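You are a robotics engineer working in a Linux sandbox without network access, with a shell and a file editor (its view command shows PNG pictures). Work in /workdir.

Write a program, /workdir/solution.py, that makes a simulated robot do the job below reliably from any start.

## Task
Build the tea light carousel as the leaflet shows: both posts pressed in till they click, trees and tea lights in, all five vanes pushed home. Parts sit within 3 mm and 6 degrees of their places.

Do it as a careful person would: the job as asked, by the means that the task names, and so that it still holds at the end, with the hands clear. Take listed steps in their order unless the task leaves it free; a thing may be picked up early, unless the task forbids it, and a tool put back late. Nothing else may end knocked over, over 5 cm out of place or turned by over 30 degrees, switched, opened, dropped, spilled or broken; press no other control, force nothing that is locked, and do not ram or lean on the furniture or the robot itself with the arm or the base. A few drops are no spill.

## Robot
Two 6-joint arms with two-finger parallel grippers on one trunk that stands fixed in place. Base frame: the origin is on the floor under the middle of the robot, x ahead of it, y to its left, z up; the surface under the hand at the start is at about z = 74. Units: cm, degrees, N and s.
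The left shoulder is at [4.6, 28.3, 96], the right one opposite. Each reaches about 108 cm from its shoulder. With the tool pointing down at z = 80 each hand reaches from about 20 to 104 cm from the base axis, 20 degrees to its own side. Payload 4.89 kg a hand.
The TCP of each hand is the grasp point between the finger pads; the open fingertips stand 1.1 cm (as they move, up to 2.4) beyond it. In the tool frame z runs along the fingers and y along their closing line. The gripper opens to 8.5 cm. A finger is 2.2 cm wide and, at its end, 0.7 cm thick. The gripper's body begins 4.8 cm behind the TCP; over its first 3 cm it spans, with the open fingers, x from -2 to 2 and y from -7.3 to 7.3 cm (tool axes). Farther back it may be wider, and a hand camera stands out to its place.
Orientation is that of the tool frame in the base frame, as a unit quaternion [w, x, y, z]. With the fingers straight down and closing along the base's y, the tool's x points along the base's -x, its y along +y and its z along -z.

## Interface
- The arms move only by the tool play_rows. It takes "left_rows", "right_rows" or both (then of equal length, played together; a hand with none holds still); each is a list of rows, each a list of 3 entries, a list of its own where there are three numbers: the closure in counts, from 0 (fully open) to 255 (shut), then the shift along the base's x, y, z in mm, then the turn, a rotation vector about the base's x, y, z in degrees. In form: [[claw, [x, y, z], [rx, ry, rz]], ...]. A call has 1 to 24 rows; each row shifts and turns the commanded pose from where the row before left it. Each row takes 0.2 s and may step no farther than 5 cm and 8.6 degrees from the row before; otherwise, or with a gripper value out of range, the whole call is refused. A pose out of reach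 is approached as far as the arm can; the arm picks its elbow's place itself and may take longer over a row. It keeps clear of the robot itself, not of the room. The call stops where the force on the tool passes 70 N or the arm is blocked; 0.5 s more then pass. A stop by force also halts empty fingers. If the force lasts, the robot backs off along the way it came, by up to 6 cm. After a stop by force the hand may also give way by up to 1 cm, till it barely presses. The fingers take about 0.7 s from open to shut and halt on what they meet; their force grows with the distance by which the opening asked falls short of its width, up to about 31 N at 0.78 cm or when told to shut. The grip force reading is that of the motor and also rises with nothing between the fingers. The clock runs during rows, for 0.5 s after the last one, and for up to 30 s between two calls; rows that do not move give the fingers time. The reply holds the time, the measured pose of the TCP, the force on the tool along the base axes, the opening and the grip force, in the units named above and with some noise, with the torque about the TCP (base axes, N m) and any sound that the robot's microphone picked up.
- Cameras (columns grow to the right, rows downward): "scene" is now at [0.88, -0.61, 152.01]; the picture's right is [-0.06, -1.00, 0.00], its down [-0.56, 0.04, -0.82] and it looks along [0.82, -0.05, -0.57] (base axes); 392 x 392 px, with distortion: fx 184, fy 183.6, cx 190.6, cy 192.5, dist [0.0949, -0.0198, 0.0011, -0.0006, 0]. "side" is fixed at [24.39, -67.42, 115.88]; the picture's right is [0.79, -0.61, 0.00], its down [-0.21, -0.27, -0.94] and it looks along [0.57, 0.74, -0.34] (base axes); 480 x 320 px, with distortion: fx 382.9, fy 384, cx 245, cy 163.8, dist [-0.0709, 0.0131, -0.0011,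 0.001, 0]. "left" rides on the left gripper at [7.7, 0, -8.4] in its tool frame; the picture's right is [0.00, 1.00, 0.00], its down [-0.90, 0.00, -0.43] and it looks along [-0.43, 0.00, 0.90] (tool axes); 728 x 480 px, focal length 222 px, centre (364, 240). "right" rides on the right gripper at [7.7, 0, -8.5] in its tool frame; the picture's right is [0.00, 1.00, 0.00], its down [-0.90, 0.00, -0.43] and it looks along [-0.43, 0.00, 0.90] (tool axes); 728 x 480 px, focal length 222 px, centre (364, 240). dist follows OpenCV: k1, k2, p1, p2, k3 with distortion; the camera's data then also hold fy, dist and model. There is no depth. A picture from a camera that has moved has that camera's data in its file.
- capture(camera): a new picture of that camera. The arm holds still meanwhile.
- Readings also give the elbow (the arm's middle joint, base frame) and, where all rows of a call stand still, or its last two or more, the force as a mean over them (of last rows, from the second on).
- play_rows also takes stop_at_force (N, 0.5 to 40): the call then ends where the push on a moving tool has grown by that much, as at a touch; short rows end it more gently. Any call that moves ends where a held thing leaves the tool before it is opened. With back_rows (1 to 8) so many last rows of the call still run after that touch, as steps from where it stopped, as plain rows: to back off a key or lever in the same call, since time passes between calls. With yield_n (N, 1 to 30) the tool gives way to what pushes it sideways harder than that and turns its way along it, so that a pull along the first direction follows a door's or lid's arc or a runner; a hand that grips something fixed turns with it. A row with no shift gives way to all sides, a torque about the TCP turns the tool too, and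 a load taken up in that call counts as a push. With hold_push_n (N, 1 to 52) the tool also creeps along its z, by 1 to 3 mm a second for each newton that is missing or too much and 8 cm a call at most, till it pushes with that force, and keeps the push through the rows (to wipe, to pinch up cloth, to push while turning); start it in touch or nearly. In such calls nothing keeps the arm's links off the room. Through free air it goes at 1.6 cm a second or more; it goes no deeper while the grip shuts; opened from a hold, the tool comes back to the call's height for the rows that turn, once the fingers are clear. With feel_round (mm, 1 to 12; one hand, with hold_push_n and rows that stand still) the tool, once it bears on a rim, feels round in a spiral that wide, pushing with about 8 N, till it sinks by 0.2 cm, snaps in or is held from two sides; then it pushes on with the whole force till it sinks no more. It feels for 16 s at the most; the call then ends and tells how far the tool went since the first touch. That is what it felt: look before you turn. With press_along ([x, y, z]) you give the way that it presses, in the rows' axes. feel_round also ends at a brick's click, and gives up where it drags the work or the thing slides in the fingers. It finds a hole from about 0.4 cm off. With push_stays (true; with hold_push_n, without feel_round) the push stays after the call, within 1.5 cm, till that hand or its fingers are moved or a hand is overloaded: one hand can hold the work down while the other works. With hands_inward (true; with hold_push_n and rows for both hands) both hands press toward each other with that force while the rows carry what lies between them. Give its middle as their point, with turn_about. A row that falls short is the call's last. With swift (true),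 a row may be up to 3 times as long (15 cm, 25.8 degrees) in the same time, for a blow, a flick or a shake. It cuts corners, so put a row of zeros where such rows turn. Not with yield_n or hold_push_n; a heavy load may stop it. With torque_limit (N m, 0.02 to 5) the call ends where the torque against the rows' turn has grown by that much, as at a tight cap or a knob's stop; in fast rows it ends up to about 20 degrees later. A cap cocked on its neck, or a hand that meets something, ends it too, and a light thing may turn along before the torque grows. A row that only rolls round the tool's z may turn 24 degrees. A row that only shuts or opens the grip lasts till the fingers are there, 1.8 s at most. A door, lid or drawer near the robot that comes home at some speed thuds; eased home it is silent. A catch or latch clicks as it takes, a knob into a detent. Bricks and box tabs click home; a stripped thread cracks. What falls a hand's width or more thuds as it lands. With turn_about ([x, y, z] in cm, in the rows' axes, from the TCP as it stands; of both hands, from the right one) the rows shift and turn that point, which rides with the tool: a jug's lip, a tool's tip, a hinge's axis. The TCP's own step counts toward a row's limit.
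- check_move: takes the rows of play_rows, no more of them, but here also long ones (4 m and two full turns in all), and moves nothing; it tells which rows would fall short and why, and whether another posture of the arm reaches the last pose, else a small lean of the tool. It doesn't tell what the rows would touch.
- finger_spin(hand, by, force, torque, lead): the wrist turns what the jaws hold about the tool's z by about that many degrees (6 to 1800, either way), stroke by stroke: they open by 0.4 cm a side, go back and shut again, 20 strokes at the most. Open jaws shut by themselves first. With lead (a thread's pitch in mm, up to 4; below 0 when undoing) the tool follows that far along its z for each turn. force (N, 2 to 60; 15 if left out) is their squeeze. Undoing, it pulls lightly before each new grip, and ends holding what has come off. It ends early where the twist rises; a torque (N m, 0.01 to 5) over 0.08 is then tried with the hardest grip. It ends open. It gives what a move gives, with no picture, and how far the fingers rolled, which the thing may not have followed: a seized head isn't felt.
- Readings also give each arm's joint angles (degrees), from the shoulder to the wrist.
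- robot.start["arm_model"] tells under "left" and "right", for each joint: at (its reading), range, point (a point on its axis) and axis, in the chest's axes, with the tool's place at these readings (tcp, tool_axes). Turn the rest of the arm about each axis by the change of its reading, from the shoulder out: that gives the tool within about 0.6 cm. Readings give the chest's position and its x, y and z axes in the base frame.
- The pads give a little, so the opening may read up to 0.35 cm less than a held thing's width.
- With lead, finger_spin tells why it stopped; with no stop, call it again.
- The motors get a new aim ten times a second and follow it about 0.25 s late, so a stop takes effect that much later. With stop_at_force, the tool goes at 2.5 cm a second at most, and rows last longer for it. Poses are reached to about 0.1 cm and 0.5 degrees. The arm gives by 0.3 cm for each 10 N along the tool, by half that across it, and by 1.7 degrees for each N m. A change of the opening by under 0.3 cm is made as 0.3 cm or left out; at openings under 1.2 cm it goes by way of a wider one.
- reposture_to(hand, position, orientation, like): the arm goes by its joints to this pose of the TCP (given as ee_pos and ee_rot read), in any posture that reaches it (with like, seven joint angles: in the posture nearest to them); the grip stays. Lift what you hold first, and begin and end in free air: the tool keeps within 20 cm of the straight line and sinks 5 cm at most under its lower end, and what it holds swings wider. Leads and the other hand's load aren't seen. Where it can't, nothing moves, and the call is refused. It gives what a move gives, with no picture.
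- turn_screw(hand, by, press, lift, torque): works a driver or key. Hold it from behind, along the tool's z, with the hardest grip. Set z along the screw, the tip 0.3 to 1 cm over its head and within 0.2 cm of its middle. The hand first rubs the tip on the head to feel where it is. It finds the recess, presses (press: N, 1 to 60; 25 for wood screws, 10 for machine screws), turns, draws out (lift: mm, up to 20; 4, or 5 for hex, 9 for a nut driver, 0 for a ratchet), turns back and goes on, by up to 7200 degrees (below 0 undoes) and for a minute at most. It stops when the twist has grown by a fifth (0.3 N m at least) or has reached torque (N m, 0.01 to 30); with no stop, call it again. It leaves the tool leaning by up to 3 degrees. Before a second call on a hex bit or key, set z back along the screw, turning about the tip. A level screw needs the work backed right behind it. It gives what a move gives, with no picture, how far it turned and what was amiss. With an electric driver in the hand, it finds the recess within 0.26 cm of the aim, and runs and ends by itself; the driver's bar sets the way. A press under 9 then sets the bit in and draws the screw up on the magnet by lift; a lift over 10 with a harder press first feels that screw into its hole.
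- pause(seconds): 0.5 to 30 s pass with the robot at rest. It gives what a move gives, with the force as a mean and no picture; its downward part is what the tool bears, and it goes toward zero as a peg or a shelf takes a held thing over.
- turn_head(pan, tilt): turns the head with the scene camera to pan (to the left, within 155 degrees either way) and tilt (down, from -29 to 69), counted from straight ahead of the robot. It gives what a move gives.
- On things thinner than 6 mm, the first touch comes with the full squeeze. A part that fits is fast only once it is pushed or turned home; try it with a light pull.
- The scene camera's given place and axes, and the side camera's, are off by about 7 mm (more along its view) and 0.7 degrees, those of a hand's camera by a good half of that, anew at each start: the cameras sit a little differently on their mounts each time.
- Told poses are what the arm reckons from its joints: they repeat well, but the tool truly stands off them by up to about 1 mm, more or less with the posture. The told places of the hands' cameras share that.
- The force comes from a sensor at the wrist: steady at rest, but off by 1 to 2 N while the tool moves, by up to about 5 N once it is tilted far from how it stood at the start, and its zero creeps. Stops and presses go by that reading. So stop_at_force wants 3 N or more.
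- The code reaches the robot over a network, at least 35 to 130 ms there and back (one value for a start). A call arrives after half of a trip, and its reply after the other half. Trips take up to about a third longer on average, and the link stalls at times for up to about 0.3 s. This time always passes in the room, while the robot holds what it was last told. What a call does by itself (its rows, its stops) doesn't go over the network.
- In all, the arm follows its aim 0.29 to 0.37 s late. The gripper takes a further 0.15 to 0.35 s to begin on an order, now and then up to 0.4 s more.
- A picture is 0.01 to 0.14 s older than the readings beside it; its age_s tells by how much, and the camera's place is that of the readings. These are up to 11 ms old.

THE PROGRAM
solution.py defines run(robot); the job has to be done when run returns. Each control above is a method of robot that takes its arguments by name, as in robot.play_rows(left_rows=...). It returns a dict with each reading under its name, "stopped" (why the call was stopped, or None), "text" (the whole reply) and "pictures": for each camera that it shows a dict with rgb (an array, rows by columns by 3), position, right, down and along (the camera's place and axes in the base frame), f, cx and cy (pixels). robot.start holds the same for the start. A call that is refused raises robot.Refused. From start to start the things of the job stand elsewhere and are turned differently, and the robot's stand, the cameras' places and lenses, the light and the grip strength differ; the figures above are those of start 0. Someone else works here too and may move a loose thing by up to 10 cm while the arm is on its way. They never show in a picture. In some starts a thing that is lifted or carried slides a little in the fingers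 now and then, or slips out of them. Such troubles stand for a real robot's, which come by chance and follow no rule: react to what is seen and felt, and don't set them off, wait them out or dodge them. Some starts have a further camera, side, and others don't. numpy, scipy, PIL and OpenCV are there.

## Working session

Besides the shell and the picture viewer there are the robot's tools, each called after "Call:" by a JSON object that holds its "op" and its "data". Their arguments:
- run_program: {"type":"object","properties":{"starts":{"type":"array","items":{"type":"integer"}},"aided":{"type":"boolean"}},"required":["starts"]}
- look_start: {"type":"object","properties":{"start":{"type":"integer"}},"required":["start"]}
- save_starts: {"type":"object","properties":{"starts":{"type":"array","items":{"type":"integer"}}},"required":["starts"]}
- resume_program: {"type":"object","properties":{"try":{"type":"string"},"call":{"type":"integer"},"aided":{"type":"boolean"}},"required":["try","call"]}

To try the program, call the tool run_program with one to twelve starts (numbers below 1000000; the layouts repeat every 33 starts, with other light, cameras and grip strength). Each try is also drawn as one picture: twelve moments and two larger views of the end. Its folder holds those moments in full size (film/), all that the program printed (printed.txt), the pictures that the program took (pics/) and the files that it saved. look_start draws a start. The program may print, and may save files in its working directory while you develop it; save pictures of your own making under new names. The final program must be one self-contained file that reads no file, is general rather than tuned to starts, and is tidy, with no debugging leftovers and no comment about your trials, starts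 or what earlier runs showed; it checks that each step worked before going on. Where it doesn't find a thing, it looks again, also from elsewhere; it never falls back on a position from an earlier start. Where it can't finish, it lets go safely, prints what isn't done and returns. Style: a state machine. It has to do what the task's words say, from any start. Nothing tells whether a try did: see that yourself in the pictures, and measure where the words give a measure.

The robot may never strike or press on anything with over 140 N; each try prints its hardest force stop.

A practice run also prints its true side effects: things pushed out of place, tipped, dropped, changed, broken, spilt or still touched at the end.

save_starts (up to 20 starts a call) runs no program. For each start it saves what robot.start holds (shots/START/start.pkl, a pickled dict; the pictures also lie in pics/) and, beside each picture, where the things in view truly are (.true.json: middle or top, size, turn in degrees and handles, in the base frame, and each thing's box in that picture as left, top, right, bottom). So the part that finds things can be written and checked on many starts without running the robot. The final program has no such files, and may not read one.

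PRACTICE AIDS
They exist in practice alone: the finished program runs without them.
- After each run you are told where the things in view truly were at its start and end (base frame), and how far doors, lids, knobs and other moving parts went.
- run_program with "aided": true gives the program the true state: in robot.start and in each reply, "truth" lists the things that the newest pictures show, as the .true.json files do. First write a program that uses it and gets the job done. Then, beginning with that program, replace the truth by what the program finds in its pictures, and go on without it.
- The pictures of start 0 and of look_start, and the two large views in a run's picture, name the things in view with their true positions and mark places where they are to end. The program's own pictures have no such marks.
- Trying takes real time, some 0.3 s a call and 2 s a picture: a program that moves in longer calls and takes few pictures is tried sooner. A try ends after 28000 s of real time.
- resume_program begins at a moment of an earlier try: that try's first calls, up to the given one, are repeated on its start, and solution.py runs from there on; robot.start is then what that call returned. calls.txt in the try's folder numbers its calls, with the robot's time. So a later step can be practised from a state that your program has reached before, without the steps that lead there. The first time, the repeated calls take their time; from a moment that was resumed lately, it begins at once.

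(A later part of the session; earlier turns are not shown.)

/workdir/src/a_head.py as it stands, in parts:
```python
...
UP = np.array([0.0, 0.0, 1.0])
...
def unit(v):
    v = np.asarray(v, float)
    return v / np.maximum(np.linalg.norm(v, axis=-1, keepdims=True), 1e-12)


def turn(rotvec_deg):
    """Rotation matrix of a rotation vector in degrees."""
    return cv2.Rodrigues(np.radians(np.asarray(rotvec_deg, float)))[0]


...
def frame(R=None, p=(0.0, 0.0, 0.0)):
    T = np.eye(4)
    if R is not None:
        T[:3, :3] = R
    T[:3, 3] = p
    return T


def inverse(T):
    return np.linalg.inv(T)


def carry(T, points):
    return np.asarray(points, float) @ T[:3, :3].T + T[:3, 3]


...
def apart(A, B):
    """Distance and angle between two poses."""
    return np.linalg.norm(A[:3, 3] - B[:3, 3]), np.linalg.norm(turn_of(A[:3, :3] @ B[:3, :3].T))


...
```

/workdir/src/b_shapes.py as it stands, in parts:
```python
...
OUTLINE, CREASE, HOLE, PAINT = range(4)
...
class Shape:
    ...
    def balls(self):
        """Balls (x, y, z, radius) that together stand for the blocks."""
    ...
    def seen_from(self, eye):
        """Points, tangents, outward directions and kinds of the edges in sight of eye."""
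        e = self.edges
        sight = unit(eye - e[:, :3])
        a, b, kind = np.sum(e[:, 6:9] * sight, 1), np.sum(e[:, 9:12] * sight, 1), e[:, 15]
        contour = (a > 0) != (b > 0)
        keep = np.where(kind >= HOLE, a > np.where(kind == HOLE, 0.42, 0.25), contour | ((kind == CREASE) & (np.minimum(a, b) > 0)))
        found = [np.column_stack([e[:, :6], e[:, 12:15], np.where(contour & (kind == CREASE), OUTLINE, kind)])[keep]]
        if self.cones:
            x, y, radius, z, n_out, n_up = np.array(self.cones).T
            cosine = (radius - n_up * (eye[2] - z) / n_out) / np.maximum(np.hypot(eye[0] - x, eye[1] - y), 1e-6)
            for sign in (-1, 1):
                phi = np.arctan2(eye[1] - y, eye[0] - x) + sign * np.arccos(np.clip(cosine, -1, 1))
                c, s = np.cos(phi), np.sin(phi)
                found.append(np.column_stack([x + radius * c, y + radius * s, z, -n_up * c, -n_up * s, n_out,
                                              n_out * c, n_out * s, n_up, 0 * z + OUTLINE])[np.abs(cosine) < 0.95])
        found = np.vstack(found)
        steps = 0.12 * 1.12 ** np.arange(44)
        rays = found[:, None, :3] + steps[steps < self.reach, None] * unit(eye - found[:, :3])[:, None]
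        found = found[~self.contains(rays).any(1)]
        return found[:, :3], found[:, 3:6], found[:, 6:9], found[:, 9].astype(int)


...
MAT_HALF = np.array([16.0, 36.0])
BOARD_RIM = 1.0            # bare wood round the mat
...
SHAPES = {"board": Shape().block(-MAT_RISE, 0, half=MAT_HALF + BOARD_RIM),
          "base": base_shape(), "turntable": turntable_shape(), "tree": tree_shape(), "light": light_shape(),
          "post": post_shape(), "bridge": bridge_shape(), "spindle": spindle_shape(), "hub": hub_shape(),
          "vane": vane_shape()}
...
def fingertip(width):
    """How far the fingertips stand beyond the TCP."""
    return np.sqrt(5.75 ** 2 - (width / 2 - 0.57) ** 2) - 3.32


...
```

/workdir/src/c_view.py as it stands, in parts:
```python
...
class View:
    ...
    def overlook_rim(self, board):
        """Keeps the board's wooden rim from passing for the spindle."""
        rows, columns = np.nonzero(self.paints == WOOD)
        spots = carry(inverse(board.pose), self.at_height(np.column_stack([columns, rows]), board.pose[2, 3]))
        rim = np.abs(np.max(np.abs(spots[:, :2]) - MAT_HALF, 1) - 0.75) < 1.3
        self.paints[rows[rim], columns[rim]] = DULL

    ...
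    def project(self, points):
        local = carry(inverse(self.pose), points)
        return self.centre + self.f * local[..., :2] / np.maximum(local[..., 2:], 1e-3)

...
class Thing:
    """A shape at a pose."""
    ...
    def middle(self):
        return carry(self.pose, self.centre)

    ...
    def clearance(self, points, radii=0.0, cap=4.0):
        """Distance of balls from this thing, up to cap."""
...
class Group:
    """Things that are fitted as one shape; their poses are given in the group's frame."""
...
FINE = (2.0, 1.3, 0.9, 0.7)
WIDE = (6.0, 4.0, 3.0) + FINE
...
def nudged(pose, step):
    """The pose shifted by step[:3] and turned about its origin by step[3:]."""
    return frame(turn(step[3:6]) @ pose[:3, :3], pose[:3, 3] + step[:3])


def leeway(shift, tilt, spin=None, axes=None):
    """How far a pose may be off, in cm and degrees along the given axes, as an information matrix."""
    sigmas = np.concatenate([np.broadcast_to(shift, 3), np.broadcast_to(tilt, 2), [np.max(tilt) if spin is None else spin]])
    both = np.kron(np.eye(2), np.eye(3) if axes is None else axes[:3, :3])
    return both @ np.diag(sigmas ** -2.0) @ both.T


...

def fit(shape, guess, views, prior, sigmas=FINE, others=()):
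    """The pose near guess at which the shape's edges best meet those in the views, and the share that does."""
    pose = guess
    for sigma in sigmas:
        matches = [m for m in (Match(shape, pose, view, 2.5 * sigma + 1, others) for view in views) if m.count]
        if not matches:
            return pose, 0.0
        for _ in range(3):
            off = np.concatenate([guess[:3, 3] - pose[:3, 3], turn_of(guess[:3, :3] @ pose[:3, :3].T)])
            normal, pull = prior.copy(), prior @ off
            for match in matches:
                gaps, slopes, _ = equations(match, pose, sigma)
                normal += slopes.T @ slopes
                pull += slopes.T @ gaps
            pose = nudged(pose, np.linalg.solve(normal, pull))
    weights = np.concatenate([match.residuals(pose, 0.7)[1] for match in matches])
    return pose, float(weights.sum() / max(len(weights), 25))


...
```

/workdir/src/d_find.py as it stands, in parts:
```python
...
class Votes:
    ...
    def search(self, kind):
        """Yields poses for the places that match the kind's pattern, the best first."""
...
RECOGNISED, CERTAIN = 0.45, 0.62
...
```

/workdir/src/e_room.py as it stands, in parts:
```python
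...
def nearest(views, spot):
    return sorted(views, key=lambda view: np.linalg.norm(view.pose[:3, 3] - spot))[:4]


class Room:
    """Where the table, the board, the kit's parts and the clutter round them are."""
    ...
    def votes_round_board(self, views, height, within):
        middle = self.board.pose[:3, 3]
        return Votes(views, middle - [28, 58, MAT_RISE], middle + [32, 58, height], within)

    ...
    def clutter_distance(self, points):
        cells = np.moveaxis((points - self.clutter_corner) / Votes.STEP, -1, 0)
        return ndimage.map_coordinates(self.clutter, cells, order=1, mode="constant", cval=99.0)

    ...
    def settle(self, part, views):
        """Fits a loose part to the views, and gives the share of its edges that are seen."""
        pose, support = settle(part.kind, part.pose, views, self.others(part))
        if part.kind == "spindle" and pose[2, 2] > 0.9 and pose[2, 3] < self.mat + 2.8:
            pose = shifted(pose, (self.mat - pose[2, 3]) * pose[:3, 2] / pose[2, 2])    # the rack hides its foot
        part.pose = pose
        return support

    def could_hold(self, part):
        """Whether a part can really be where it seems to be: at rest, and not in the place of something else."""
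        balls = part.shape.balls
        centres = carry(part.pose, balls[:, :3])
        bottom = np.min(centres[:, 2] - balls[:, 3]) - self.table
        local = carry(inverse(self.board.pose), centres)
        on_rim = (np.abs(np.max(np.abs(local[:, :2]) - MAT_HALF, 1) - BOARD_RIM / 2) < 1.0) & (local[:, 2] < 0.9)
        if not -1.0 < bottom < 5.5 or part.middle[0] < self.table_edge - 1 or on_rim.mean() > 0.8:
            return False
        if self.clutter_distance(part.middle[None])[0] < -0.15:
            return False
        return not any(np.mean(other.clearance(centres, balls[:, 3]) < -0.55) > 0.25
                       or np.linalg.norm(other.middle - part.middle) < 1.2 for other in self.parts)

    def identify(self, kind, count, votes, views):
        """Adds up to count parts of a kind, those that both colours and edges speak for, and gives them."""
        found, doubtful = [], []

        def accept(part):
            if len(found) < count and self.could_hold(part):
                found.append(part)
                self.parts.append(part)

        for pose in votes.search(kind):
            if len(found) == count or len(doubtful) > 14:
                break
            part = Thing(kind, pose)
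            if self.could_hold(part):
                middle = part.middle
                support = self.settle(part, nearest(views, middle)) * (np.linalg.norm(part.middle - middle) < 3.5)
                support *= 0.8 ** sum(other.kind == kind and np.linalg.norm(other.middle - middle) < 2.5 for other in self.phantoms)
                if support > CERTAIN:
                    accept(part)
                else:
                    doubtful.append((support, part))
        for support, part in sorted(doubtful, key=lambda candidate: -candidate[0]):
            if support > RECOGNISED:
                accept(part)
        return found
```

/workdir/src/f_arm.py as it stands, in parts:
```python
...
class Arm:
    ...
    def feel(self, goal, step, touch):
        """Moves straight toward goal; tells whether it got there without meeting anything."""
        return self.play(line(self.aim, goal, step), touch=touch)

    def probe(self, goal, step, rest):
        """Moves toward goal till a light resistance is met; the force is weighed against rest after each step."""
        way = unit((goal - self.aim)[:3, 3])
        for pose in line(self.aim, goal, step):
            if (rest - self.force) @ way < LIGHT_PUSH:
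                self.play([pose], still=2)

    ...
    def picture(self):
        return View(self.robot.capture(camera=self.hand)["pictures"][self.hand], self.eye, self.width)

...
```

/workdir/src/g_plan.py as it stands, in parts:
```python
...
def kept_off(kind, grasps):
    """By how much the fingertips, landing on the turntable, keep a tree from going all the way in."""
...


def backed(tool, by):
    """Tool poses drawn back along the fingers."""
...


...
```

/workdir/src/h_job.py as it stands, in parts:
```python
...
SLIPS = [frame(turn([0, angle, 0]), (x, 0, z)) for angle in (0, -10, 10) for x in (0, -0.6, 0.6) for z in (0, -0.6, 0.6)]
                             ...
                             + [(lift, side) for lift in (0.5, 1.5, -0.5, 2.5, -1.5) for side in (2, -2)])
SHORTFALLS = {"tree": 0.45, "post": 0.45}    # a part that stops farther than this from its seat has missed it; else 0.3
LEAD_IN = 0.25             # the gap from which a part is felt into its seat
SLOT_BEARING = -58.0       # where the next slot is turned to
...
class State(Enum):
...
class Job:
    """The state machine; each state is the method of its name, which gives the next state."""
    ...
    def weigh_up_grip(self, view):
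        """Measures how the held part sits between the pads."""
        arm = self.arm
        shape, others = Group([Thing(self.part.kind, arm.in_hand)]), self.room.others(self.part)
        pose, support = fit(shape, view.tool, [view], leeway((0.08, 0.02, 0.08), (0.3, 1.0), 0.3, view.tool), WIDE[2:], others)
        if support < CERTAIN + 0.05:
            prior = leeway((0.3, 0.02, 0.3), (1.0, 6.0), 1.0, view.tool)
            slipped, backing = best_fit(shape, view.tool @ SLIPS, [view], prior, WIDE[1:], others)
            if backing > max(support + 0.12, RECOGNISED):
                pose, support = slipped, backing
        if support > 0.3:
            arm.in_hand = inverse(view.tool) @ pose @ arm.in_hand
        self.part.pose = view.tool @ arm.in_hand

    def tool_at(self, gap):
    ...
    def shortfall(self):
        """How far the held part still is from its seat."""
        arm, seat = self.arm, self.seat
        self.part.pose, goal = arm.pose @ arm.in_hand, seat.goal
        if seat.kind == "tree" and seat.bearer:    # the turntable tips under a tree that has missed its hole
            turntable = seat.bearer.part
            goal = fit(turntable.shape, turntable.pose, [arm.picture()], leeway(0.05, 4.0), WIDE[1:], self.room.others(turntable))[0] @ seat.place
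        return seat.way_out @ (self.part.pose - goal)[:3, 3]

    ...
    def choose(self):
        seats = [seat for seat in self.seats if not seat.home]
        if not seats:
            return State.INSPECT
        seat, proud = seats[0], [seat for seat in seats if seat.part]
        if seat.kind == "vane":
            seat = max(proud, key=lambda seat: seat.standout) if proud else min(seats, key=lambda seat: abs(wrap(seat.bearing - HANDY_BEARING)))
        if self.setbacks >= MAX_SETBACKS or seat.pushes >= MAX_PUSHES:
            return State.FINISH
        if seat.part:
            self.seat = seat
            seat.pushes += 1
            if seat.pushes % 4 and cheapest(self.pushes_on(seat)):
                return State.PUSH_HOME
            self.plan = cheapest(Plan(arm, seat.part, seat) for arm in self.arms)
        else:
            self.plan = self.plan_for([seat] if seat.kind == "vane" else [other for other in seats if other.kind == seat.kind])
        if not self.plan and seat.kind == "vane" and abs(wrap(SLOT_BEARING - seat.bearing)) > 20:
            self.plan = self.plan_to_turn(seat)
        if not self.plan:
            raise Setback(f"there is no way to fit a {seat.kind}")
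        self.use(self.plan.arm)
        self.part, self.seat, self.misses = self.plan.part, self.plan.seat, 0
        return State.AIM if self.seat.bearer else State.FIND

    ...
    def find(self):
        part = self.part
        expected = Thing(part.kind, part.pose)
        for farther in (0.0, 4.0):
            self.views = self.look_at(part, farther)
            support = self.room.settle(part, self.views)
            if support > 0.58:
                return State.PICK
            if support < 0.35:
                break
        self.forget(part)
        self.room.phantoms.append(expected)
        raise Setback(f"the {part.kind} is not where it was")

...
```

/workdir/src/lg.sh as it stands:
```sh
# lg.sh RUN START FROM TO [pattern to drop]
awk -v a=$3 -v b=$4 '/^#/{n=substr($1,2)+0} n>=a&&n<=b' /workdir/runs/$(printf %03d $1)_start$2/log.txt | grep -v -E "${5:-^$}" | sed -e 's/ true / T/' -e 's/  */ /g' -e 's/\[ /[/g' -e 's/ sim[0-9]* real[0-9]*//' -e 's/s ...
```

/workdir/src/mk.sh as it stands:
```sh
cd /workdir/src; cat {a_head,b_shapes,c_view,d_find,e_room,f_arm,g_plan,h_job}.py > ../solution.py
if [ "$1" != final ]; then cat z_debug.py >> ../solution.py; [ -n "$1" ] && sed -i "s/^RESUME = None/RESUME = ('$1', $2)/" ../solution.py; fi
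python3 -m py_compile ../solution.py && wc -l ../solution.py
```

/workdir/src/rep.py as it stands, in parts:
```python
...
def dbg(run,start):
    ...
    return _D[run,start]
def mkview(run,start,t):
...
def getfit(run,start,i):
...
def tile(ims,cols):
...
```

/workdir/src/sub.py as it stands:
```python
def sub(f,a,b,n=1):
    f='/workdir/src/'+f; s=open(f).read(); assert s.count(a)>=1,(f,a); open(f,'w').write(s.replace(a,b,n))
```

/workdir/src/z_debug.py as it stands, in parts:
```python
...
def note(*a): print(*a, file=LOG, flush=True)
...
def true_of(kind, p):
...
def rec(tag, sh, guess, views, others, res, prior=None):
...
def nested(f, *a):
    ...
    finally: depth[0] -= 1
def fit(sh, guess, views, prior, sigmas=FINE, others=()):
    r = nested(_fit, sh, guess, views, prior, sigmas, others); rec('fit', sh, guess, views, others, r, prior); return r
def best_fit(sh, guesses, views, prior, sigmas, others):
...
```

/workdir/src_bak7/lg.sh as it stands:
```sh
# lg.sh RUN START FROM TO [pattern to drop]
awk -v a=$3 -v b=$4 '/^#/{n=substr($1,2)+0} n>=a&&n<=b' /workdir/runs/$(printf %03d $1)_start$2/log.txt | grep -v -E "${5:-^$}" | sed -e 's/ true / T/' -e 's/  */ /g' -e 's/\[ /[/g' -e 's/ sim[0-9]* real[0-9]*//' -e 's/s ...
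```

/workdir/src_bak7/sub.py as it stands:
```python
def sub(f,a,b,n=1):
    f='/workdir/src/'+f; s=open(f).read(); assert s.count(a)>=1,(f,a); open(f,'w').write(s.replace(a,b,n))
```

```bash
cd /workdir/src; bash lg.sh 44 9 380 570 '^zz' 160 | grep -v -E 'settle (vane|post|hub|light|tree)|best base|fit (tree|light)|best turnt' | head -64
```

```text
 f194 settle bridge v[368, 366, 370, 382] s0.62 [65.74 11.14 75.21] t2.2 y88 d[0.01 0.02 -0.01] r6.8 T[65.5 11.1 75.4] t0 y89.0
 f195 settle spindle v[382, 380, 378, 384] s0.73 [61.71 -14.88 81.28] t13.7 y80 d[0.29 1.17 1.31] r42.7 T[91.3 25.2 82.4] t10 y-90.0
#384 CHOOSE  plan right bridge [65.74 11.14 75.21] -> [83.84 -0.23 87.91] cost 1.3 pitch 30
#388 FIND  f197 settle bridge v[390, 392] s0.79 [65.47 10.98 75.41] t3.2 y88 d[-0.26 -0.16 0.2 ] r5.3 T[65.5 11.1 75.4] t0 y89.0
#392 PICK  f198 fit bridge v[395] s0.82 [65.53 10.94 75.36] t2.5 y88 d[0.05 -0.04 -0.05] r0.8 T[65.5 11.1 75.4] t0 y89.0
 f199 fit bridge v[390, 392, 395] s0.80 [65.54 10.97 75.34] t0.2 y88 d[0.07 -0.01 -0.07] r3.0 T[65.5 11.1 75.4] t0 y89.0
 f200 fit bridge v[399] s0.75 [65.54 10.93 77.86] t0.3 y88 d[0.03 0.06 0.05] r0.4 T[65.5 11.1 77.9] t0 y89.0
#399 TRANSPORT #400 ALIGN  f201 fit bridge v[402] s0.77 [83.81 -0.23 90.63] t0.5 y89 d[0. 0.03 -0.02] r0.2 T[83.8 -0.1 90.7] t1 y90.0
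 target [83.79 -0.68 91.83] way [-0. 0. 1.]
#402 INSERT  #403 r 5 [83.8, -0.69, 92.04] [-1.73, 0.31, -1.08] w 2.6 
 #404 r 18 [83.83, -0.67, 90.58] [-1.5, 0.1, 0.5] w 2.6 STOP14
 f204 fit bridge v[409, 411] s0.80 [83.85 -0.18 88.33] t0.4 y89 d[-0.01 -0.1 0.01] r0.3 T[83.8 -0.1 88.4] t0 y90.0
 f205 settle bridge v[409, 411] s0.80 [83.85 -0.19 88.34] t0.5 y89 d[-0.02 -0.1 0.02] r0.3 T[83.8 -0.1 88.4] t0 y90.0
#411 CHOOSE  plan left spindle [61.89 -14.78 82.14] -> [83.9 -0.1 78.63] cost 0.1 pitch 55
#418 FIND  f207 settle spindle v[420, 422] s0.29 [61.27 -14.65 81.74] t14.9 y80 d[-0.62 0.13 -0.4 ] r8.0 T[91.3 25.2 82.4] t10 y-90.0
 !!! SETBACK in FIND 1
 f221 settle spindle v[447, 449, 445, 451] s0.67 [61.46 -16.21 80.1 ] t50.7 y78 d[0.26 1.77 1.32] r1.1 T[91.3 25.2 82.4] t10 y-90.0
#451 CHOOSE  plan right spindle [61.46 -16.21 80.1 ] -> [83.89 -0.23 78.71] cost 0.2 pitch 55
#455 FIND  f223 settle spindle v[457, 459] s0.55 [61.87 -15.57 76.97] t90.5 y-2 d[0.41 0.64 -3.13] r46.5 T[91.3 25.2 82.4] t10 y-90.0
 f224 settle spindle v[461, 463] s0.58 [61.41 -16.76 77.02] t90.0 y-0 d[-0.47 -1.19 0.05] r179.6 T[91.3 25.2 82.4] t10 y-90.0
 !!! SETBACK in FIND 2
 f232 settle spindle v[465, 471, 467, 469] s0.45 [60.37 -29.48 72.87] t94.7 y167 d[0.37 -2.7 -1.91] r19.9 T[91.3 25.2 82.4] t10 y-90.0
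 f233 settle spindle v[475, 482, 488, 469] s0.66 [101.25 4.73 78.79] t47.7 y-180 d[-1.55 -0.89 0.41] r2.3 T[91.3 25.2 82.4] t10 y-90.0
#488 CHOOSE  plan left spindle [101.25 4.73 78.79] -> [83.92 -0.19 78.65] cost 0.7 pitch 42
#492 FIND  f235 settle spindle v[494, 496] s0.28 [101.43 3.54 78.45] t42.9 y179 d[0.18 -1.19 -0.33] r6.9 T[91.3 25.2 82.4] t10 y-90.0
 !!! SETBACK in FIND 3
 f243 settle spindle v[517, 511, 513, 515] s0.43 [60.35 -26.77 82.25] t6.8 y86 d[0.34 1.22 1.07] r43.3 T[91.3 25.2 82.4] t10 y-90.0
 f244 settle spindle v[517, 511, 513, 515] s0.43 [60.19 -27.23 77.08] t5.6 y-90 d[0.58 -0.85 0.7 ] r64.7 T[91.3 25.2 82.4] t10 y-90.0
#521 CHOOSE  !!! SETBACK in CHOOSE 4
 plan right spindle [101.43 3.54 78.45] -> [83.94 -0.16 78.64] cost 0.7 pitch 42
 f252 settle spindle v[531, 529, 527, 533] s0.66 [60.75 -13.85 76.6 ] t88.8 y89 d[0.34 2.53 0.62] r172.8 T[91.3 25.2 82.4] t10 y-90.0
#546 CHOOSE  plan right spindle [60.75 -13.85 76.6 ] -> [83.9 -0.26 78.7 ] cost 0.5 pitch 55
#553 FIND  f254 settle spindle v[555, 557] s0.55 [61.73 -14.47 76.41] t86.0 y23 d[0.98 -0.62 -0.19] r174.3 T[91.3 25.2 82.4] t10 y-90.0
 f255 settle spindle v[559, 561] s0.79 [63.7 -13.28 74.62] t89.9 y-0 d[1.97 1.2 -1.79] r176.6 T[91.3 25.2 82.4] t10 y-90.0
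#561 PICK  !!! SETBACK in PICK 5
#561 CHOOSE  !!! SETBACK in CHOOSE 6
```

```bash
cd /workdir/src; cat >> rep.py <<'E'
def survey_at(run,start,lo,hi):
    D=dbg(run,start); T={t[0]:t for f in D['fits'] for t in f['views'] if lo<=t[0]<=hi}
    return [mkview(run,start,T[n]) for n in sorted(T)]
def room_at(run,start,call):
    D=dbg(run,start); d=D['snaps'][call]; r=Room(); r.table,r.table_edge,b,r.clutter_corner=d['room']; r.board=Thing('board',b); r.clutter=D['clutter'].astype(np.float32); r.parts=[Thing(*p) for p in d['parts']]; return r
E
cat > t_a.py <<'E'
exec(open('/workdir/src/rep.py').read())
V=survey_at(44,9,425,451); print([v.n for v in V])
r=room_at(44,9,451); r.parts=[p for p in r.parts if p.kind!='spindle']
print([t for f in dbg(44,9)['fits'][205:222] for t in f['truth'] if 'spindle' in t['name']][-1])
for v in V: v.overlook_rim(r.board)
votes=r.votes_round_board(V,19.0,46.0)
for i,pose in zip(range(25),votes.search('spindle')):
    p=Thing('spindle',pose); m=p.middle; ok=r.could_hold(p); s=r.settle(p,nearest(V,m)) if ok else 0
    print(i,m.round(1),round(Thing('spindle',pose).tilt),ok,round(s,2),p.middle.round(1),round(p.tilt))
N=nearest(V,np.array([91.3,25.2,82.4])); ims=[]
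pal=np.array([(90,180,230),(255,255,255),(0,0,255),(0,200,0),(0,255,255),(20,60,110),(255,100,0),(90,90,90),(0,0,0)],np.uint8)
for v in N:
    c=v.project(np.array([91.3,25.2,82.4])).astype(int); sl=np.s_[max(c[1]-90,0):max(c[1]-90,0)+180,max(c[0]-110,0):max(c[0]-110,0)+220]
    for im in (v.rgb[:,:,::-1].astype(np.uint8),pal[v.paints]): ims.append(cv2.resize(im[sl],(264,216)))
cv2.imwrite('/workdir/v/o.png',tile(ims,4))
E
python3 t_a.py
```

```text
[426, 436, 438, 441, 443, 445, 447, 449, 451]
{'name': 'carousel spindle', 'centre': [91.3, 25.2, 82.4], 'size': [1.0, 1.0, 15.0], 'yaw': -90.0, 'tilt': 10, 'foot_top_z': [74.8, 89.9]}
0 [91.2 24.4 83.6] 11 True 0.68 [91.6 25.  82.2] 10
1 [ 61.2 -18.   78.8] 50 True 0.67 [ 61.5 -16.2  80.1] 51
2 [62.4 -8.4 83.6] 35 True 0.48 [62.2 -9.5 83.1] 41
3 [92.4 26.  82.8] 20 True 0.67 [91.6 25.  82.2] 10
4 [91.6 25.6 80.8] 20 True 0.64 [91.6 25.  82.2] 10
5 [ 61.6 -10.   80.8] 20 True 0.31 [ 61.8 -11.   82.1] 16
6 [108.8  16.8  76.8] 50 False 0 [108.8  16.8  76.8] 50
7 [ 62.  -11.6  82.4] 62 True 0.26 [ 61.6 -10.8  81. ] 72
8 [112.   -0.8  92. ] 90 False 0 [112.   -0.8  92. ] 90
9 [ 60.  -16.   74.8] 90 True 0.14 [ 60.3 -16.8  75.6] 84
10 [110.   18.8  83.6] 77 False 0 [110.   18.8  83.6] 77
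11 [102.4  15.2  78.8] 50 True 0.41 [101.9  17.   76.9] 44
12 [79.2  0.  92. ] 77 False 0 [79.2  0.  92. ] 77
13 [106.  16.  78.] 62 False 0 [106.  16.  78.] 62
14 [ 60.8 -19.6  76.8] 84 True 0.21 [ 63.6 -18.6  77.1] 88
15 [111.6   3.2  92. ] 90 False 0 [111.6   3.2  92. ] 90
16 [92.  24.4 85.6] 11 True 0.68 [91.6 25.  82.2] 10
17 [82.  -2.8 90. ] 62 False 0 [82.  -2.8 90. ] 62
18 [80.  -4.8 91.6] 62 False 0 [80.  -4.8 91.6] 62
19 [105.2   3.6  76.4] 50 False 0 [105.2   3.6  76.4] 50
20 [79.2 -2.4 92.4] 84 False 0 [79.2 -2.4 92.4] 84
21 [80.4  1.2 91.2] 77 False 0 [80.4  1.2 91.2] 77
22 [106.8   8.   85.6] 50 False 0 [106.8   8.   85.6] 50
23 [ 60.8 -15.6  77.6] 70 True 0.67 [ 61.  -14.6  77.9] 91
24 [107.6  16.   84.4] 62 False 0 [107.6  16.   84.4] 62
```

View /workdir/v/o.png

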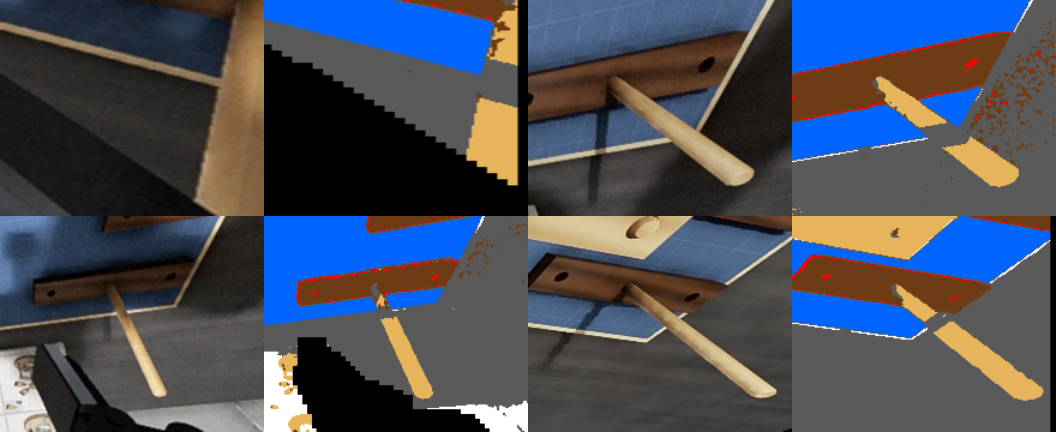

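```bash
cd /workdir/src; python3 - <<'E'
from sub import sub
sub('b_shapes.py',"np.where(kind == HOLE, 0.42, 0.25)","np.where(kind == HOLE, 0.42, 0.08)")
s=open('e_room.py').read()
a=s.index("    def could_hold(self, part):"); b=s.index("    def identify(self")
s=s[:a]+'''    def could_hold(self, part, slack=0.0):
        """Whether a part can really be where it seems to be: borne by something, and not in the place of something else."""
        centres, radii = carry(part.pose, part.shape.balls[:, :3]), part.shape.balls[:, 3]
        others = self.others(part)
        gaps = np.array([self.clutter_distance(centres) - radii] + [other.clearance(centres, radii) for other in others])
        heights = np.minimum(centres[:, 2] - radii - self.table, self.board.clearance(centres, radii))
        rise = heights.max() if part.kind == "spindle" else heights.min()
        if heights.min() < -1.0 - slack or (rise > 1.3 + slack and gaps.min() > 0.6 + slack):
            return False
        local = carry(inverse(self.board.pose), centres)
        on_rim = (np.abs(np.max(np.abs(local[:, :2]) - MAT_HALF, 1) - BOARD_RIM / 2) < 1.0) & (local[:, 2] < 0.9)
        if on_rim.mean() > 0.8 or part.middle[0] < self.table_edge - 1 or self.clutter_distance(part.middle[None])[0] < -0.15:
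            return False
        return not any(np.mean(gap < -0.55) > 0.25 or np.linalg.norm(other.middle - part.middle) < 1.2 for other, gap in zip(others, gaps[1:]))

'''+s[b:]
s=s.replace('''            if self.could_hold(part):
                middle = part.middle''','''            if self.could_hold(part, slack=1.5):
                middle = part.middle''')
open('e_room.py','w').write(s)
E
cat > t_a.py <<'E'
exec(open('/workdir/src/rep.py').read())
np.set_printoptions(suppress=True,precision=2)
for i in (96,99,102,105):
    f=getfit(44,9,96); v=getfit(44,9,i)['V'][0]; sh=f['shape']
    pose,s=fit(sh,v.tool,[v],leeway((0.08,0.02,0.08),(0.3,1.0),0.3,v.tool),WIDE[2:],f['O'])
    p2,s2=best_fit(sh,v.tool@SLIPS,[v],leeway((0.3,0.02,0.3),(1.0,6.0),1.0,v.tool),WIDE[1:],f['O'])
    T=Thing('light',p2@sh.members[0].pose); t=[t for t in getfit(44,9,i)['truth'] if 'light' in t['name']][-1]
    print(i,round(s,2),round(s2,2),T.middle,round(T.tilt,1),t['centre'],t['tilt'])
for i in (173,186):
    f=getfit(44,1,i); g=f['guess']; sh=SHAPES['turntable']
    side=g[:3,0]*(-1 if i==173 else 1); axis=np.cross(UP,side)
    for a in (0,4,8):
        G=frame(turn(a*axis)@g[:3,:3],g[:3,3]+a*0.015*UP)
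        p,s=fit(sh,G,f['V'],leeway(0.07,2.0),WIDE[2:],f['O']); print(i,a,round(s,2),round(Thing('turntable',p).tilt,1),p[:3,3]-g[:3,3])
V=survey_at(44,9,425,451)
r=room_at(44,9,451); r.parts=[p for p in r.parts if p.kind!='spindle']
for v in V: v.overlook_rim(r.board)
votes=r.votes_round_board(V,19.0,46.0)
for i,pose in zip(range(25),votes.search('spindle')):
    p=Thing('spindle',pose); m=p.middle; ok=r.could_hold(p,1.5); s=r.settle(p,nearest(V,m)) if ok else 0
    if ok: print(i,m.round(1),round(Thing('spindle',pose).tilt),ok,round(s,2),p.middle.round(1),round(p.tilt),r.could_hold(p))
E
python3 t_a.py
```

```text
96 0.46 0.79 [91.36 -0.16 79.24] 8.1 [90.6, -0.1, 79.2] 8
99 0.36 0.65 [90.6  -0.17 79.37] 0.7 [90.0, -0.1, 79.2] 0
102 0.36 0.64 [90.61 -0.12 79.36] 0.9 [89.9, 0.0, 79.2] 1
105 0.36 0.65 [90.61 -0.13 79.32] 0.7 [90.0, 0.0, 79.1] 1
173 0 0.74 6.5 [ 0.02 -0.03  0.1 ]
173 4 0.75 6.7 [ 0.02 -0.02  0.11]
173 8 0.75 6.9 [ 0.02 -0.02  0.12]
186 0 0.5 2.3 [0.   0.02 0.08]
186 4 0.69 7.8 [-0.03  0.06  0.08]
186 8 0.69 8.5 [-0.02  0.05  0.11]
0 [91.2 24.4 83.6] 11 True 0.68 [91.6 25.  82.2] 10 True
3 [92.4 26.  82.8] 20 True 0.67 [91.6 25.  82.2] 10 True
4 [91.6 25.6 80.8] 20 True 0.64 [91.6 25.  82.2] 10 True
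9 [ 60.  -16.   74.8] 90 True 0.14 [ 60.3 -16.8  75.6] 84 False
11 [102.4  15.2  78.8] 50 True 0.41 [101.9  17.   76.9] 44 False
12 [79.2  0.  92. ] 77 True 0.43 [79.2  0.6 91.4] 97 False
16 [92.  24.4 85.6] 11 True 0.68 [91.6 25.  82.2] 10 True
17 [82.  -2.8 90. ] 62 True 0.28 [82.1 -2.7 90.3] 5 True
18 [80.  -4.8 91.6] 62 True 0.34 [79.  -5.1 92.1] 57 True
21 [80.4  1.2 91.2] 77 True 0.31 [80.1  1.3 91. ] 75 True
22 [106.8   8.   85.6] 50 True 0.4 [107.4   6.2  81.7] 24 False
```

```bash
cd /workdir/src; python3 - <<'E'
from sub import sub
sub('c_view.py','''def fit(shape, guess, views, prior, sigmas=FINE, others=()):
    """The pose near guess at which the shape's edges best meet those in the views, and the share that does."""
    pose = guess
''','''def fit(shape, guess, views, prior, sigmas=FINE, others=(), start=None):
    """The pose near guess at which the shape's edges best meet those in the views, and the share that does."""
    pose = guess if start is None else start
''')
sub('h_job.py','''        shape, others = Group([Thing(self.part.kind, arm.in_hand)]), self.room.others(self.part)
        pose, support = fit(shape, view.tool, [view], leeway((0.08, 0.02, 0.08), (0.3, 1.0), 0.3, view.tool), WIDE[2:], others)
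        if support < CERTAIN + 0.05:
            prior = leeway((0.3, 0.02, 0.3), (1.0, 6.0), 1.0, view.tool)
            slipped, backing = best_fit(shape, view.tool @ SLIPS, [view], prior, WIDE[1:], others)
            if backing > max(support + 0.12, RECOGNISED):
                pose, support = slipped, backing
        if support > 0.3:
            arm.in_hand = inverse(view.tool) @ pose @ arm.in_hand
        self.part.pose = view.tool @ arm.in_hand
''','''        pads = backed(view.tool, 0.7 - fingertip(arm.width))
        in_pads = inverse(pads) @ view.tool @ arm.in_hand
        shape, others = Group([Thing(self.part.kind, in_pads)]), self.room.others(self.part)
        pose, support = fit(shape, pads, [view], leeway((0.08, 0.02, 0.08), (0.3, 1.0), 0.3, pads), WIDE[2:], others)
        if support < CERTAIN + 0.05:
            prior = leeway((0.25, 0.02, 0.25), (1.0, 8.0), 1.0, pads)
            slipped, backing = max((fit(shape, pads, [view], prior, WIDE[1:], others, pads @ slip) for slip in SLIPS), key=lambda result: result[1])
            if backing > max(support + 0.12, RECOGNISED):
                pose, support = slipped, backing
        if support > 0.3:
            arm.in_hand = inverse(view.tool) @ pose @ in_pads
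        self.part.pose = view.tool @ arm.in_hand
''')
sub('z_debug.py','''def fit(sh, guess, views, prior, sigmas=FINE, others=()):
    r = nested(_fit, sh, guess, views, prior, sigmas, others); rec('fit', sh, guess, views, others, r, prior); return r''','''def fit(sh, guess, views, prior, sigmas=FINE, others=(), start=None):
    r = nested(_fit, sh, guess, views, prior, sigmas, others, start)
    if start is None: rec('fit', sh, guess, views, others, r, prior)
    return r
_weigh = Job.weigh_up_grip
def _w(s, v):
    a = s.arm.in_hand; _weigh(s, v); d = apart(a @ frame(None, s.part.centre), s.arm.in_hand @ frame(None, s.part.centre))
    if d[0] > 0.2 or d[1] > 3: note('   SLIP %.2f %.1f' % d, s.part.middle, 't%.1f' % s.part.tilt, true_of(s.part.kind, s.part.middle))
Job.weigh_up_grip = _w''')
E
cat > t_a.py <<'E'
exec(open('/workdir/src/rep.py').read())
np.set_printoptions(suppress=True,precision=2)
class O: pass
for i in (96,99,102,105,108,111):
    f=getfit(44,9,96); v=getfit(44,9,i)['V'][0]
    j=O(); j.arm=O(); j.arm.width=v.width; j.arm.in_hand=f['members'][0][1]; j.part=Thing('light',np.eye(4)); j.room=Room(); j.room.parts=f['O']
    t0=time.time(); Job.weigh_up_grip(j,v); T=j.part; t=[t for t in getfit(44,9,i)['truth'] if 'light' in t['name']][-1]
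    print(i,T.middle,round(T.tilt,1),t['centre'],t['tilt'],round(time.time()-t0,1))
E
python3 t_a.py
```

```text
96 [90.72 -0.13 79.49] 9.1 [90.6, -0.1, 79.2] 8 1.6
99 [89.92 -0.15 79.53] 1.5 [90.0, -0.1, 79.2] 0 1.6
102 [89.91 -0.09 79.53] 1.7 [89.9, 0.0, 79.2] 1 1.5
105 [89.91 -0.11 79.48] 1.5 [90.0, 0.0, 79.1] 1 1.5
108 [89.87 -0.28 80.29] 1.6 [89.9, -0.2, 80.0] 1 1.5
111 [89.36 -0.21 80.37] 7.5 [89.4, -0.1, 80.0] 8 1.4
```

```bash
cd /workdir/src; python3 - <<'E'
from sub import sub
sub('h_job.py','''        if seat.kind == "tree" and seat.bearer:    # the turntable tips under a tree that has missed its hole
            turntable = seat.bearer.part
            goal = fit(turntable.shape, turntable.pose, [arm.picture()], leeway(0.05, 4.0), WIDE[1:], self.room.others(turntable))[0] @ seat.place
''','''        if seat.kind == "tree" and seat.bearer:    # the turntable tips under the push
            turntable = seat.bearer.part
            tip = np.concatenate([0.015 * UP, unit(np.cross(UP, (goal - turntable.pose)[:3, 3]))])
            tipped = [nudged(turntable.pose, angle * tip) for angle in (0, 4, 8)]
            pose, support = best_fit(turntable.shape, tipped, [arm.picture()], leeway(0.07, 2.0), WIDE[2:], self.room.others(turntable))
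            goal = (pose if support > 0.55 else tipped[-1]) @ seat.place
''')
sub('h_job.py','''            if seat.kind == "vane":
                arm.probe(beyond, 0.15, arm.force)
            else:
                arm.feel(beyond, 0.15, 4.0)
        short, allowed = self.shortfall(), SHORTFALLS.get(seat.kind, 0.3)
        if allowed < short < seat.depth - 0.25 and seat.kind not in ("tree", "vane"):
            arm.feel(beyond, 0.15, 9.0)
            short = self.shortfall()
        if not seat.bearer:
            return State.RELEASE
''','''            if seat.kind in PROBE_STEPS:
                arm.probe(beyond, PROBE_STEPS[seat.kind], arm.force)
            else:
                arm.feel(beyond, 0.15, 4.0)
        short, before = self.shortfall(), np.inf
        allowed = SHORTFALLS.get(seat.kind, 0.3) + kept_off(seat.kind, inverse(arm.in_hand)) / 2
        while allowed < short < before - 0.1 and seat.kind not in ("tree", *PROBE_STEPS):    # it may only have grazed the rim
            arm.feel(beyond, 0.15, 9.0 if short < seat.depth - 0.25 else 4.0)
            short, before = self.shortfall(), short
        if not seat.bearer:
            return State.RELEASE
''')
sub('h_job.py','''SHORTFALLS = {"tree": 0.45, "post": 0.45}    # a part that stops farther than this from its seat has missed it; else 0.3
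''','''PROBE_STEPS = {"light": 0.1, "vane": 0.15}    # parts that bear only a very light push
SHORTFALLS = {"tree": 0.35, "post": 0.45}     # a part that stops farther than this from its seat has missed it; else 0.3
''')
sub('h_job.py','''            if support > 0.58:
                return State.PICK''','''            if support > 0.58 and self.room.could_hold(part):
                return State.PICK''')
E
bash lg.sh 44 0 330 520 '^zz' 160 | grep -v -E 'settle (vane|post|hub|light|tree)|best base|fit (tree|light)|best turnt' | awk '/plan.*spindle/{p=1} p' | head -40
```

```text
#345 CHOOSE  plan left spindle [89.72 26.4 82.26] -> [84.03 0.13 78.6 ] cost 0.1 pitch 55
#350 FIND  f133 settle spindle v[352, 354] s0.70 [89.61 26.27 82.52] t7.2 y-169 d[-0.11 -0.12 0.26] r0.8 T[89.7 26.3 82.4] t7 y-81.0
#354 PICK  f134 fit spindle v[357] s0.76 [89.61 26.26 82.44] t7.1 y-169 d[-0.03 -0.01 0.2 ] r0.1 T[89.7 26.3 82.4] t7 y-81.0
 f135 fit spindle v[352, 354, 357] s0.72 [89.6 26.26 82.49] t7.0 y-169 d[-0.04 0. 0.25] r0.2 T[89.7 26.3 82.4] t7 y-81.0
 f136 fit spindle v[361] s0.85 [89.57 26.27 84.88] t6.9 y-170 d[-0. -0.03 -0.1 ] r0.4 T[89.7 26.3 84.9] t7 y-81.0
#361 TRANSPORT #362 ALIGN  f137 fit spindle v[364] s0.80 [84.09 -0.05 97.27] t0.4 y180 d[0.01 0.01 -0. ] r0.1 T[84.1 0. 97.3] t0 y-91.0
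 target [82.89 0.65 102.35] way [-0.01 0. 1. ]
#364 INSERT  #365 l 5 [82.89, 0.74, 102.55] [-1.83, 2.71, 2.32] w 0.97 
 #366 l 24 [82.89, 0.7, 99.01] [-1.1, 3.1, 1.5] w 0.97 
 #367 l 24 [82.88, 0.7, 95.42] [-2.1, 3.3, 2.7] w 0.97 
 #368 l 24 [82.84, 0.64, 92.27] [-1.7, 3.4, 3.0] w 0.97 STOP24
 f140 fit spindle v[373, 375] s0.73 [83.97 0.02 86.2 ] t0.4 y0 d[-0. 0. 0.03] r0.1 T[83.9 0. 86.2] t0 y-91.0
 f141 settle spindle v[373, 375] s0.73 [83.97 0.02 85.99] t0.3 y5 d[-0. 0.01 -0.19] r4.4 T[83.9 0. 86.2] t0 y-91.0
#375 CHOOSE  plan right hub [79.61 -14.41 75.8 ] -> [83.93 0.01 92.4 ] cost 0.5 pitch 30
 f143 best spindle v[378, 380] s0.71 [83.88 0.09 86.17] t0.2 y-0 d[0.03 -0. -0.01] r0.3 T[83.9 0. 86.2] t0 y-91.0
#384 PICK  f145 fit hub v[386] s0.89 [79.53 -14.42 75.82] t0.3 y-104 d[0.03 -0.01 0. ] r0.1 T[79.6 -14.5 75.9] t0 y-176.0
 f146 fit hub v[382, 384, 386] s0.89 [79.51 -14.42 75.82] t0.2 y-104 d[0.01 -0.01 0.01] r0.0 T[79.6 -14.5 75.9] t0 y-176.0
 f147 fit hub v[390] s0.81 [79.47 -14.3 78.23] t0.2 y-104 d[0.04 0.03 -0.03] r0.3 T[79.6 -14.4 78.3] t0 y-176.0
#390 TRANSPORT #391 ALIGN  f148 fit hub v[393] s0.85 [83.84 0.12 95.61] t0.4 y-96 d[0.03 0.03 -0.02] r0.0 T[84. 0. 95.8] t1 y-169.0
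 target [83.4 -0.27 96.38] way [-0. -0. 1.]
#393 INSERT  #394 r 5 [83.38, -0.27, 96.65] [0.14, -0.99, -0.02] w 5.15 
 #395 r 19 [83.41, -0.25, 94.98] [-0.4, -0.6, 1.1] w 5.15 STOP15
 f150 fit hub v[400, 402] s0.52 [83.84 0.07 93.31] t0.3 y-0 d[-0.03 -0.01 -0.05] r0.4 T[83.9 0. 93.4] t0 y-168.0
#402 CHOOSE  plan right vane [78.72 -31.38 75.76] -> [83.71 -1.19 93.3 ] cost 1.0 pitch 6
 f153 best hub v[404, 406] s0.76 [83.84 0.11 93.28] t0.1 y-24 d[-0. 0.01 0.01] r0.2 T[83.9 0. 93.4] t0 y-168.0
#410 PICK  f155 fit vane v[412] s0.88 [78.65 -31.39 75.72] t0.6 y0 d[0.01 -0.03 0.03] r0.6 T[78.7 -31.5 75.7] t0 y0.0
 f156 fit vane v[408, 410, 412] s0.87 [78.65 -31.38 75.69] t0.7 y-0 d[0. -0.01 0. ] r0.2 T[78.7 -31.5 75.7] t0 y0.0
 f157 fit vane v[416] s0.74 [78.64 -31.33 78.25] t0.7 y-0 d[-0.02 -0.02 -0.01] r0.4 T[78.7 -31.5 78.3] t0 y0.0
#416 TRANSPORT #417 ALIGN  f158 fit vane v[419] s0.78 [83.02 -7.5 93.23] t30.2 y-96 d[0.01 -0.02 -0.05] r0.1 T[83.1 -7.6 93.3] t31 y-96.0
 f159 best hub v[419] s0.58 [83.88 0.08 93.28] t0.1 y-24 d[0.05 -0.03 0. ] r0.0 T[84. 0. 93.4] t0 y-168.0
 target [82.07 -8.05 94.93] way [-0.11 -0.99 -0. ]
#419 INSERT  #420 r 5 [82.0, -8.3, 95.05] [-0.19, -0.74, 0.89] w 3.61 
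 #421 r 3 [82.0, -8.11, 95.03] [-0.26, -0.62, 0.8] w 3.61 
 #422 r 3 [82.11, -8.01, 95.05] [-0.49, -0.7, 0.87] w 3.61 
 #423 r 3 [82.12, -7.79, 95.04] [-0.52, -0.69, 0.83] w 3.61 
 #424 r 3 [82.15, -7.71, 95.06] [-0.34, -0.7, 0.58] w 3.61 
 #425 r 3 [82.16, -7.51, 95.05] [-0.45, -0.56, 0.71] w 3.61 
 #426 r 3 [82.16, -7.41, 95.05] [-0.22, -0.32, 0.8] w 3.61 
 #427 r 3 [82.17, -7.19, 95.06] [-0.37, -0.31, 0.57] w 3.61 
 #428 r 3 [82.17, -7.13, 95.05] [-0.47, -0.37, 0.73] w 3.61 
```

```bash
cd /workdir/src; grep -n -E 'SETBACK|plan|^#[0-9]+ (SURVEY|AFTER|RECOVER|INSPECT|GAUGE|PUSH)' ../runs/044_start0/log.txt | cut -c1-130 | tail -52 | awk '{$1="";print}' | tr '\n' ';' | cut -c1-2600; echo; bash lg.sh 44 0 520 910 '^zz' 160 | grep -B12 -A6 'SETBACK' | head -50
```

```text
 plan left tree [77.92 34.17 77.44] -> [84.24 -2.85 77.93] cost 1.1 pitch 30; plan left tree [82.04 17.18 77.2 ] -> [83.67 2.88 77.96] cost 1.0 pitch 30; plan right light [ 68.46 -18.9 75.9 ] -> [90.89 0.12 76.85] cost 1.1 pitch 30; plan right light [ 75.2 -38.16 75.66] -> [76.93 0.09 76.79] cost 1.1 pitch 30; plan left post [90.41 19.22 81.75] -> [83.81 7.3 75.62] cost 0.0 pitch 45; plan left post [90.34 33.23 81.73] -> [84.11 -7.21 75.61] cost 0.0 pitch 45; plan right bridge [64.92 -6.6 75.33] -> [83.87 -0.03 87.85] cost 0.9 pitch 30; plan left spindle [90.32 26.2 82.3 ] -> [83.9 0.13 78.59] cost 0.1 pitch 55; !!! SETBACK in TRANSPORT 1; AFTER_DROP sim662 real911; RECOVER sim666 real916; INSPECT sim666 real916; SURVEY sim672 real922; plan left spindle [89.72 26.4 82.26] -> [84.03 0.13 78.6 ] cost 0.1 pitch 55; plan right hub [ 79.61 -14.41 75.8 ] -> [83.93 0.01 92.4 ] cost 0.5 pitch 30; plan right vane [ 78.72 -31.38 75.76] -> [83.71 -1.19 93.3 ] cost 1.0 pitch 6; plan right vane [ 78.72 -24.39 75.75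] -> [84.48 -1.03 93.27] cost 0.9 pitch 6; plan right vane [ 89.69 -24.38 75.77] -> [84.47 -1.03 93.34] cost 0.9 pitch 6; plan right vane [ 89.69 -17.38 75.77] -> [84.46 -0.82 93.41] cost 0.9 pitch 6; plan right vane [ 89.7 -31.39 75.76] -> [84.55 -0.7 93.4 ] cost 1.0 pitch 6; plan right vane [88.77 -1.44 93.26] -> [84.9 -0.09 93.35] cost 1.0 pitch 6; INSPECT sim1245 real1780; plan right vane [88.79 -1.4 93.26] -> [82.9 1.32 93.25] cost 1.0 pitch 6; PUSH_HOME sim1268 real1808; GAUGE sim1318 real1897; plan right vane [89.33 -1.73 92.99] -> [82.93 -0.55 93.29] cost 1.0 pitch 6; PUSH_HOME sim1324 real1913; GAUGE sim1366 real1976; plan right vane [89.49 -1.3 92.95] -> [85.39 -0.16 93.27] cost 1.0 pitch 6; PUSH_HOME sim1371 real1988; GAUGE sim1418 real2065; plan right vane [88.83 -0.98 93.27] -> [84.24 1.36 93.32] cost 1.0 pitch 6; PUSH_HOME sim1424 real2078; GAUGE sim1472 real2144; plan left vane [89.27 -1.47 93.19] -> [85.08 -0.51 93.35] cost 1.0 pitch 6; PUSH_HOME sim1478 real2155; GAUGE sim1526 real2215; plan right vane [88.81 -1.33 93.28] -> [82.42 -0.36 93.27] cost 1.0 pitch 6; PUSH_HOME sim1532 real2227; GAUGE sim1578 real2302; plan right vane [89.42 -0.79 93.03] -> [83.24 1.27 93.31] cost 1.0 pitch 6; PUSH_HOME sim1584 real2313; GAUGE sim1630 real2379; plan right vane [89.55 -1.12 92.93] -> [84.35 -1.39 93.26] cost 1.0 pitch 6; PUSH_HOME sim1636 real2389; GAUGE sim1676 real2447; plan right vane [89.3 -0.26 93.12] -> [84.36 1.49 93.28] cost 1.0 pitch 6; PUSH_HOME sim1682 real2461; GAUGE sim1737 real2532; plan left vane [89.3 -0.78 93.09] -> [85. -0.35 93.
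```

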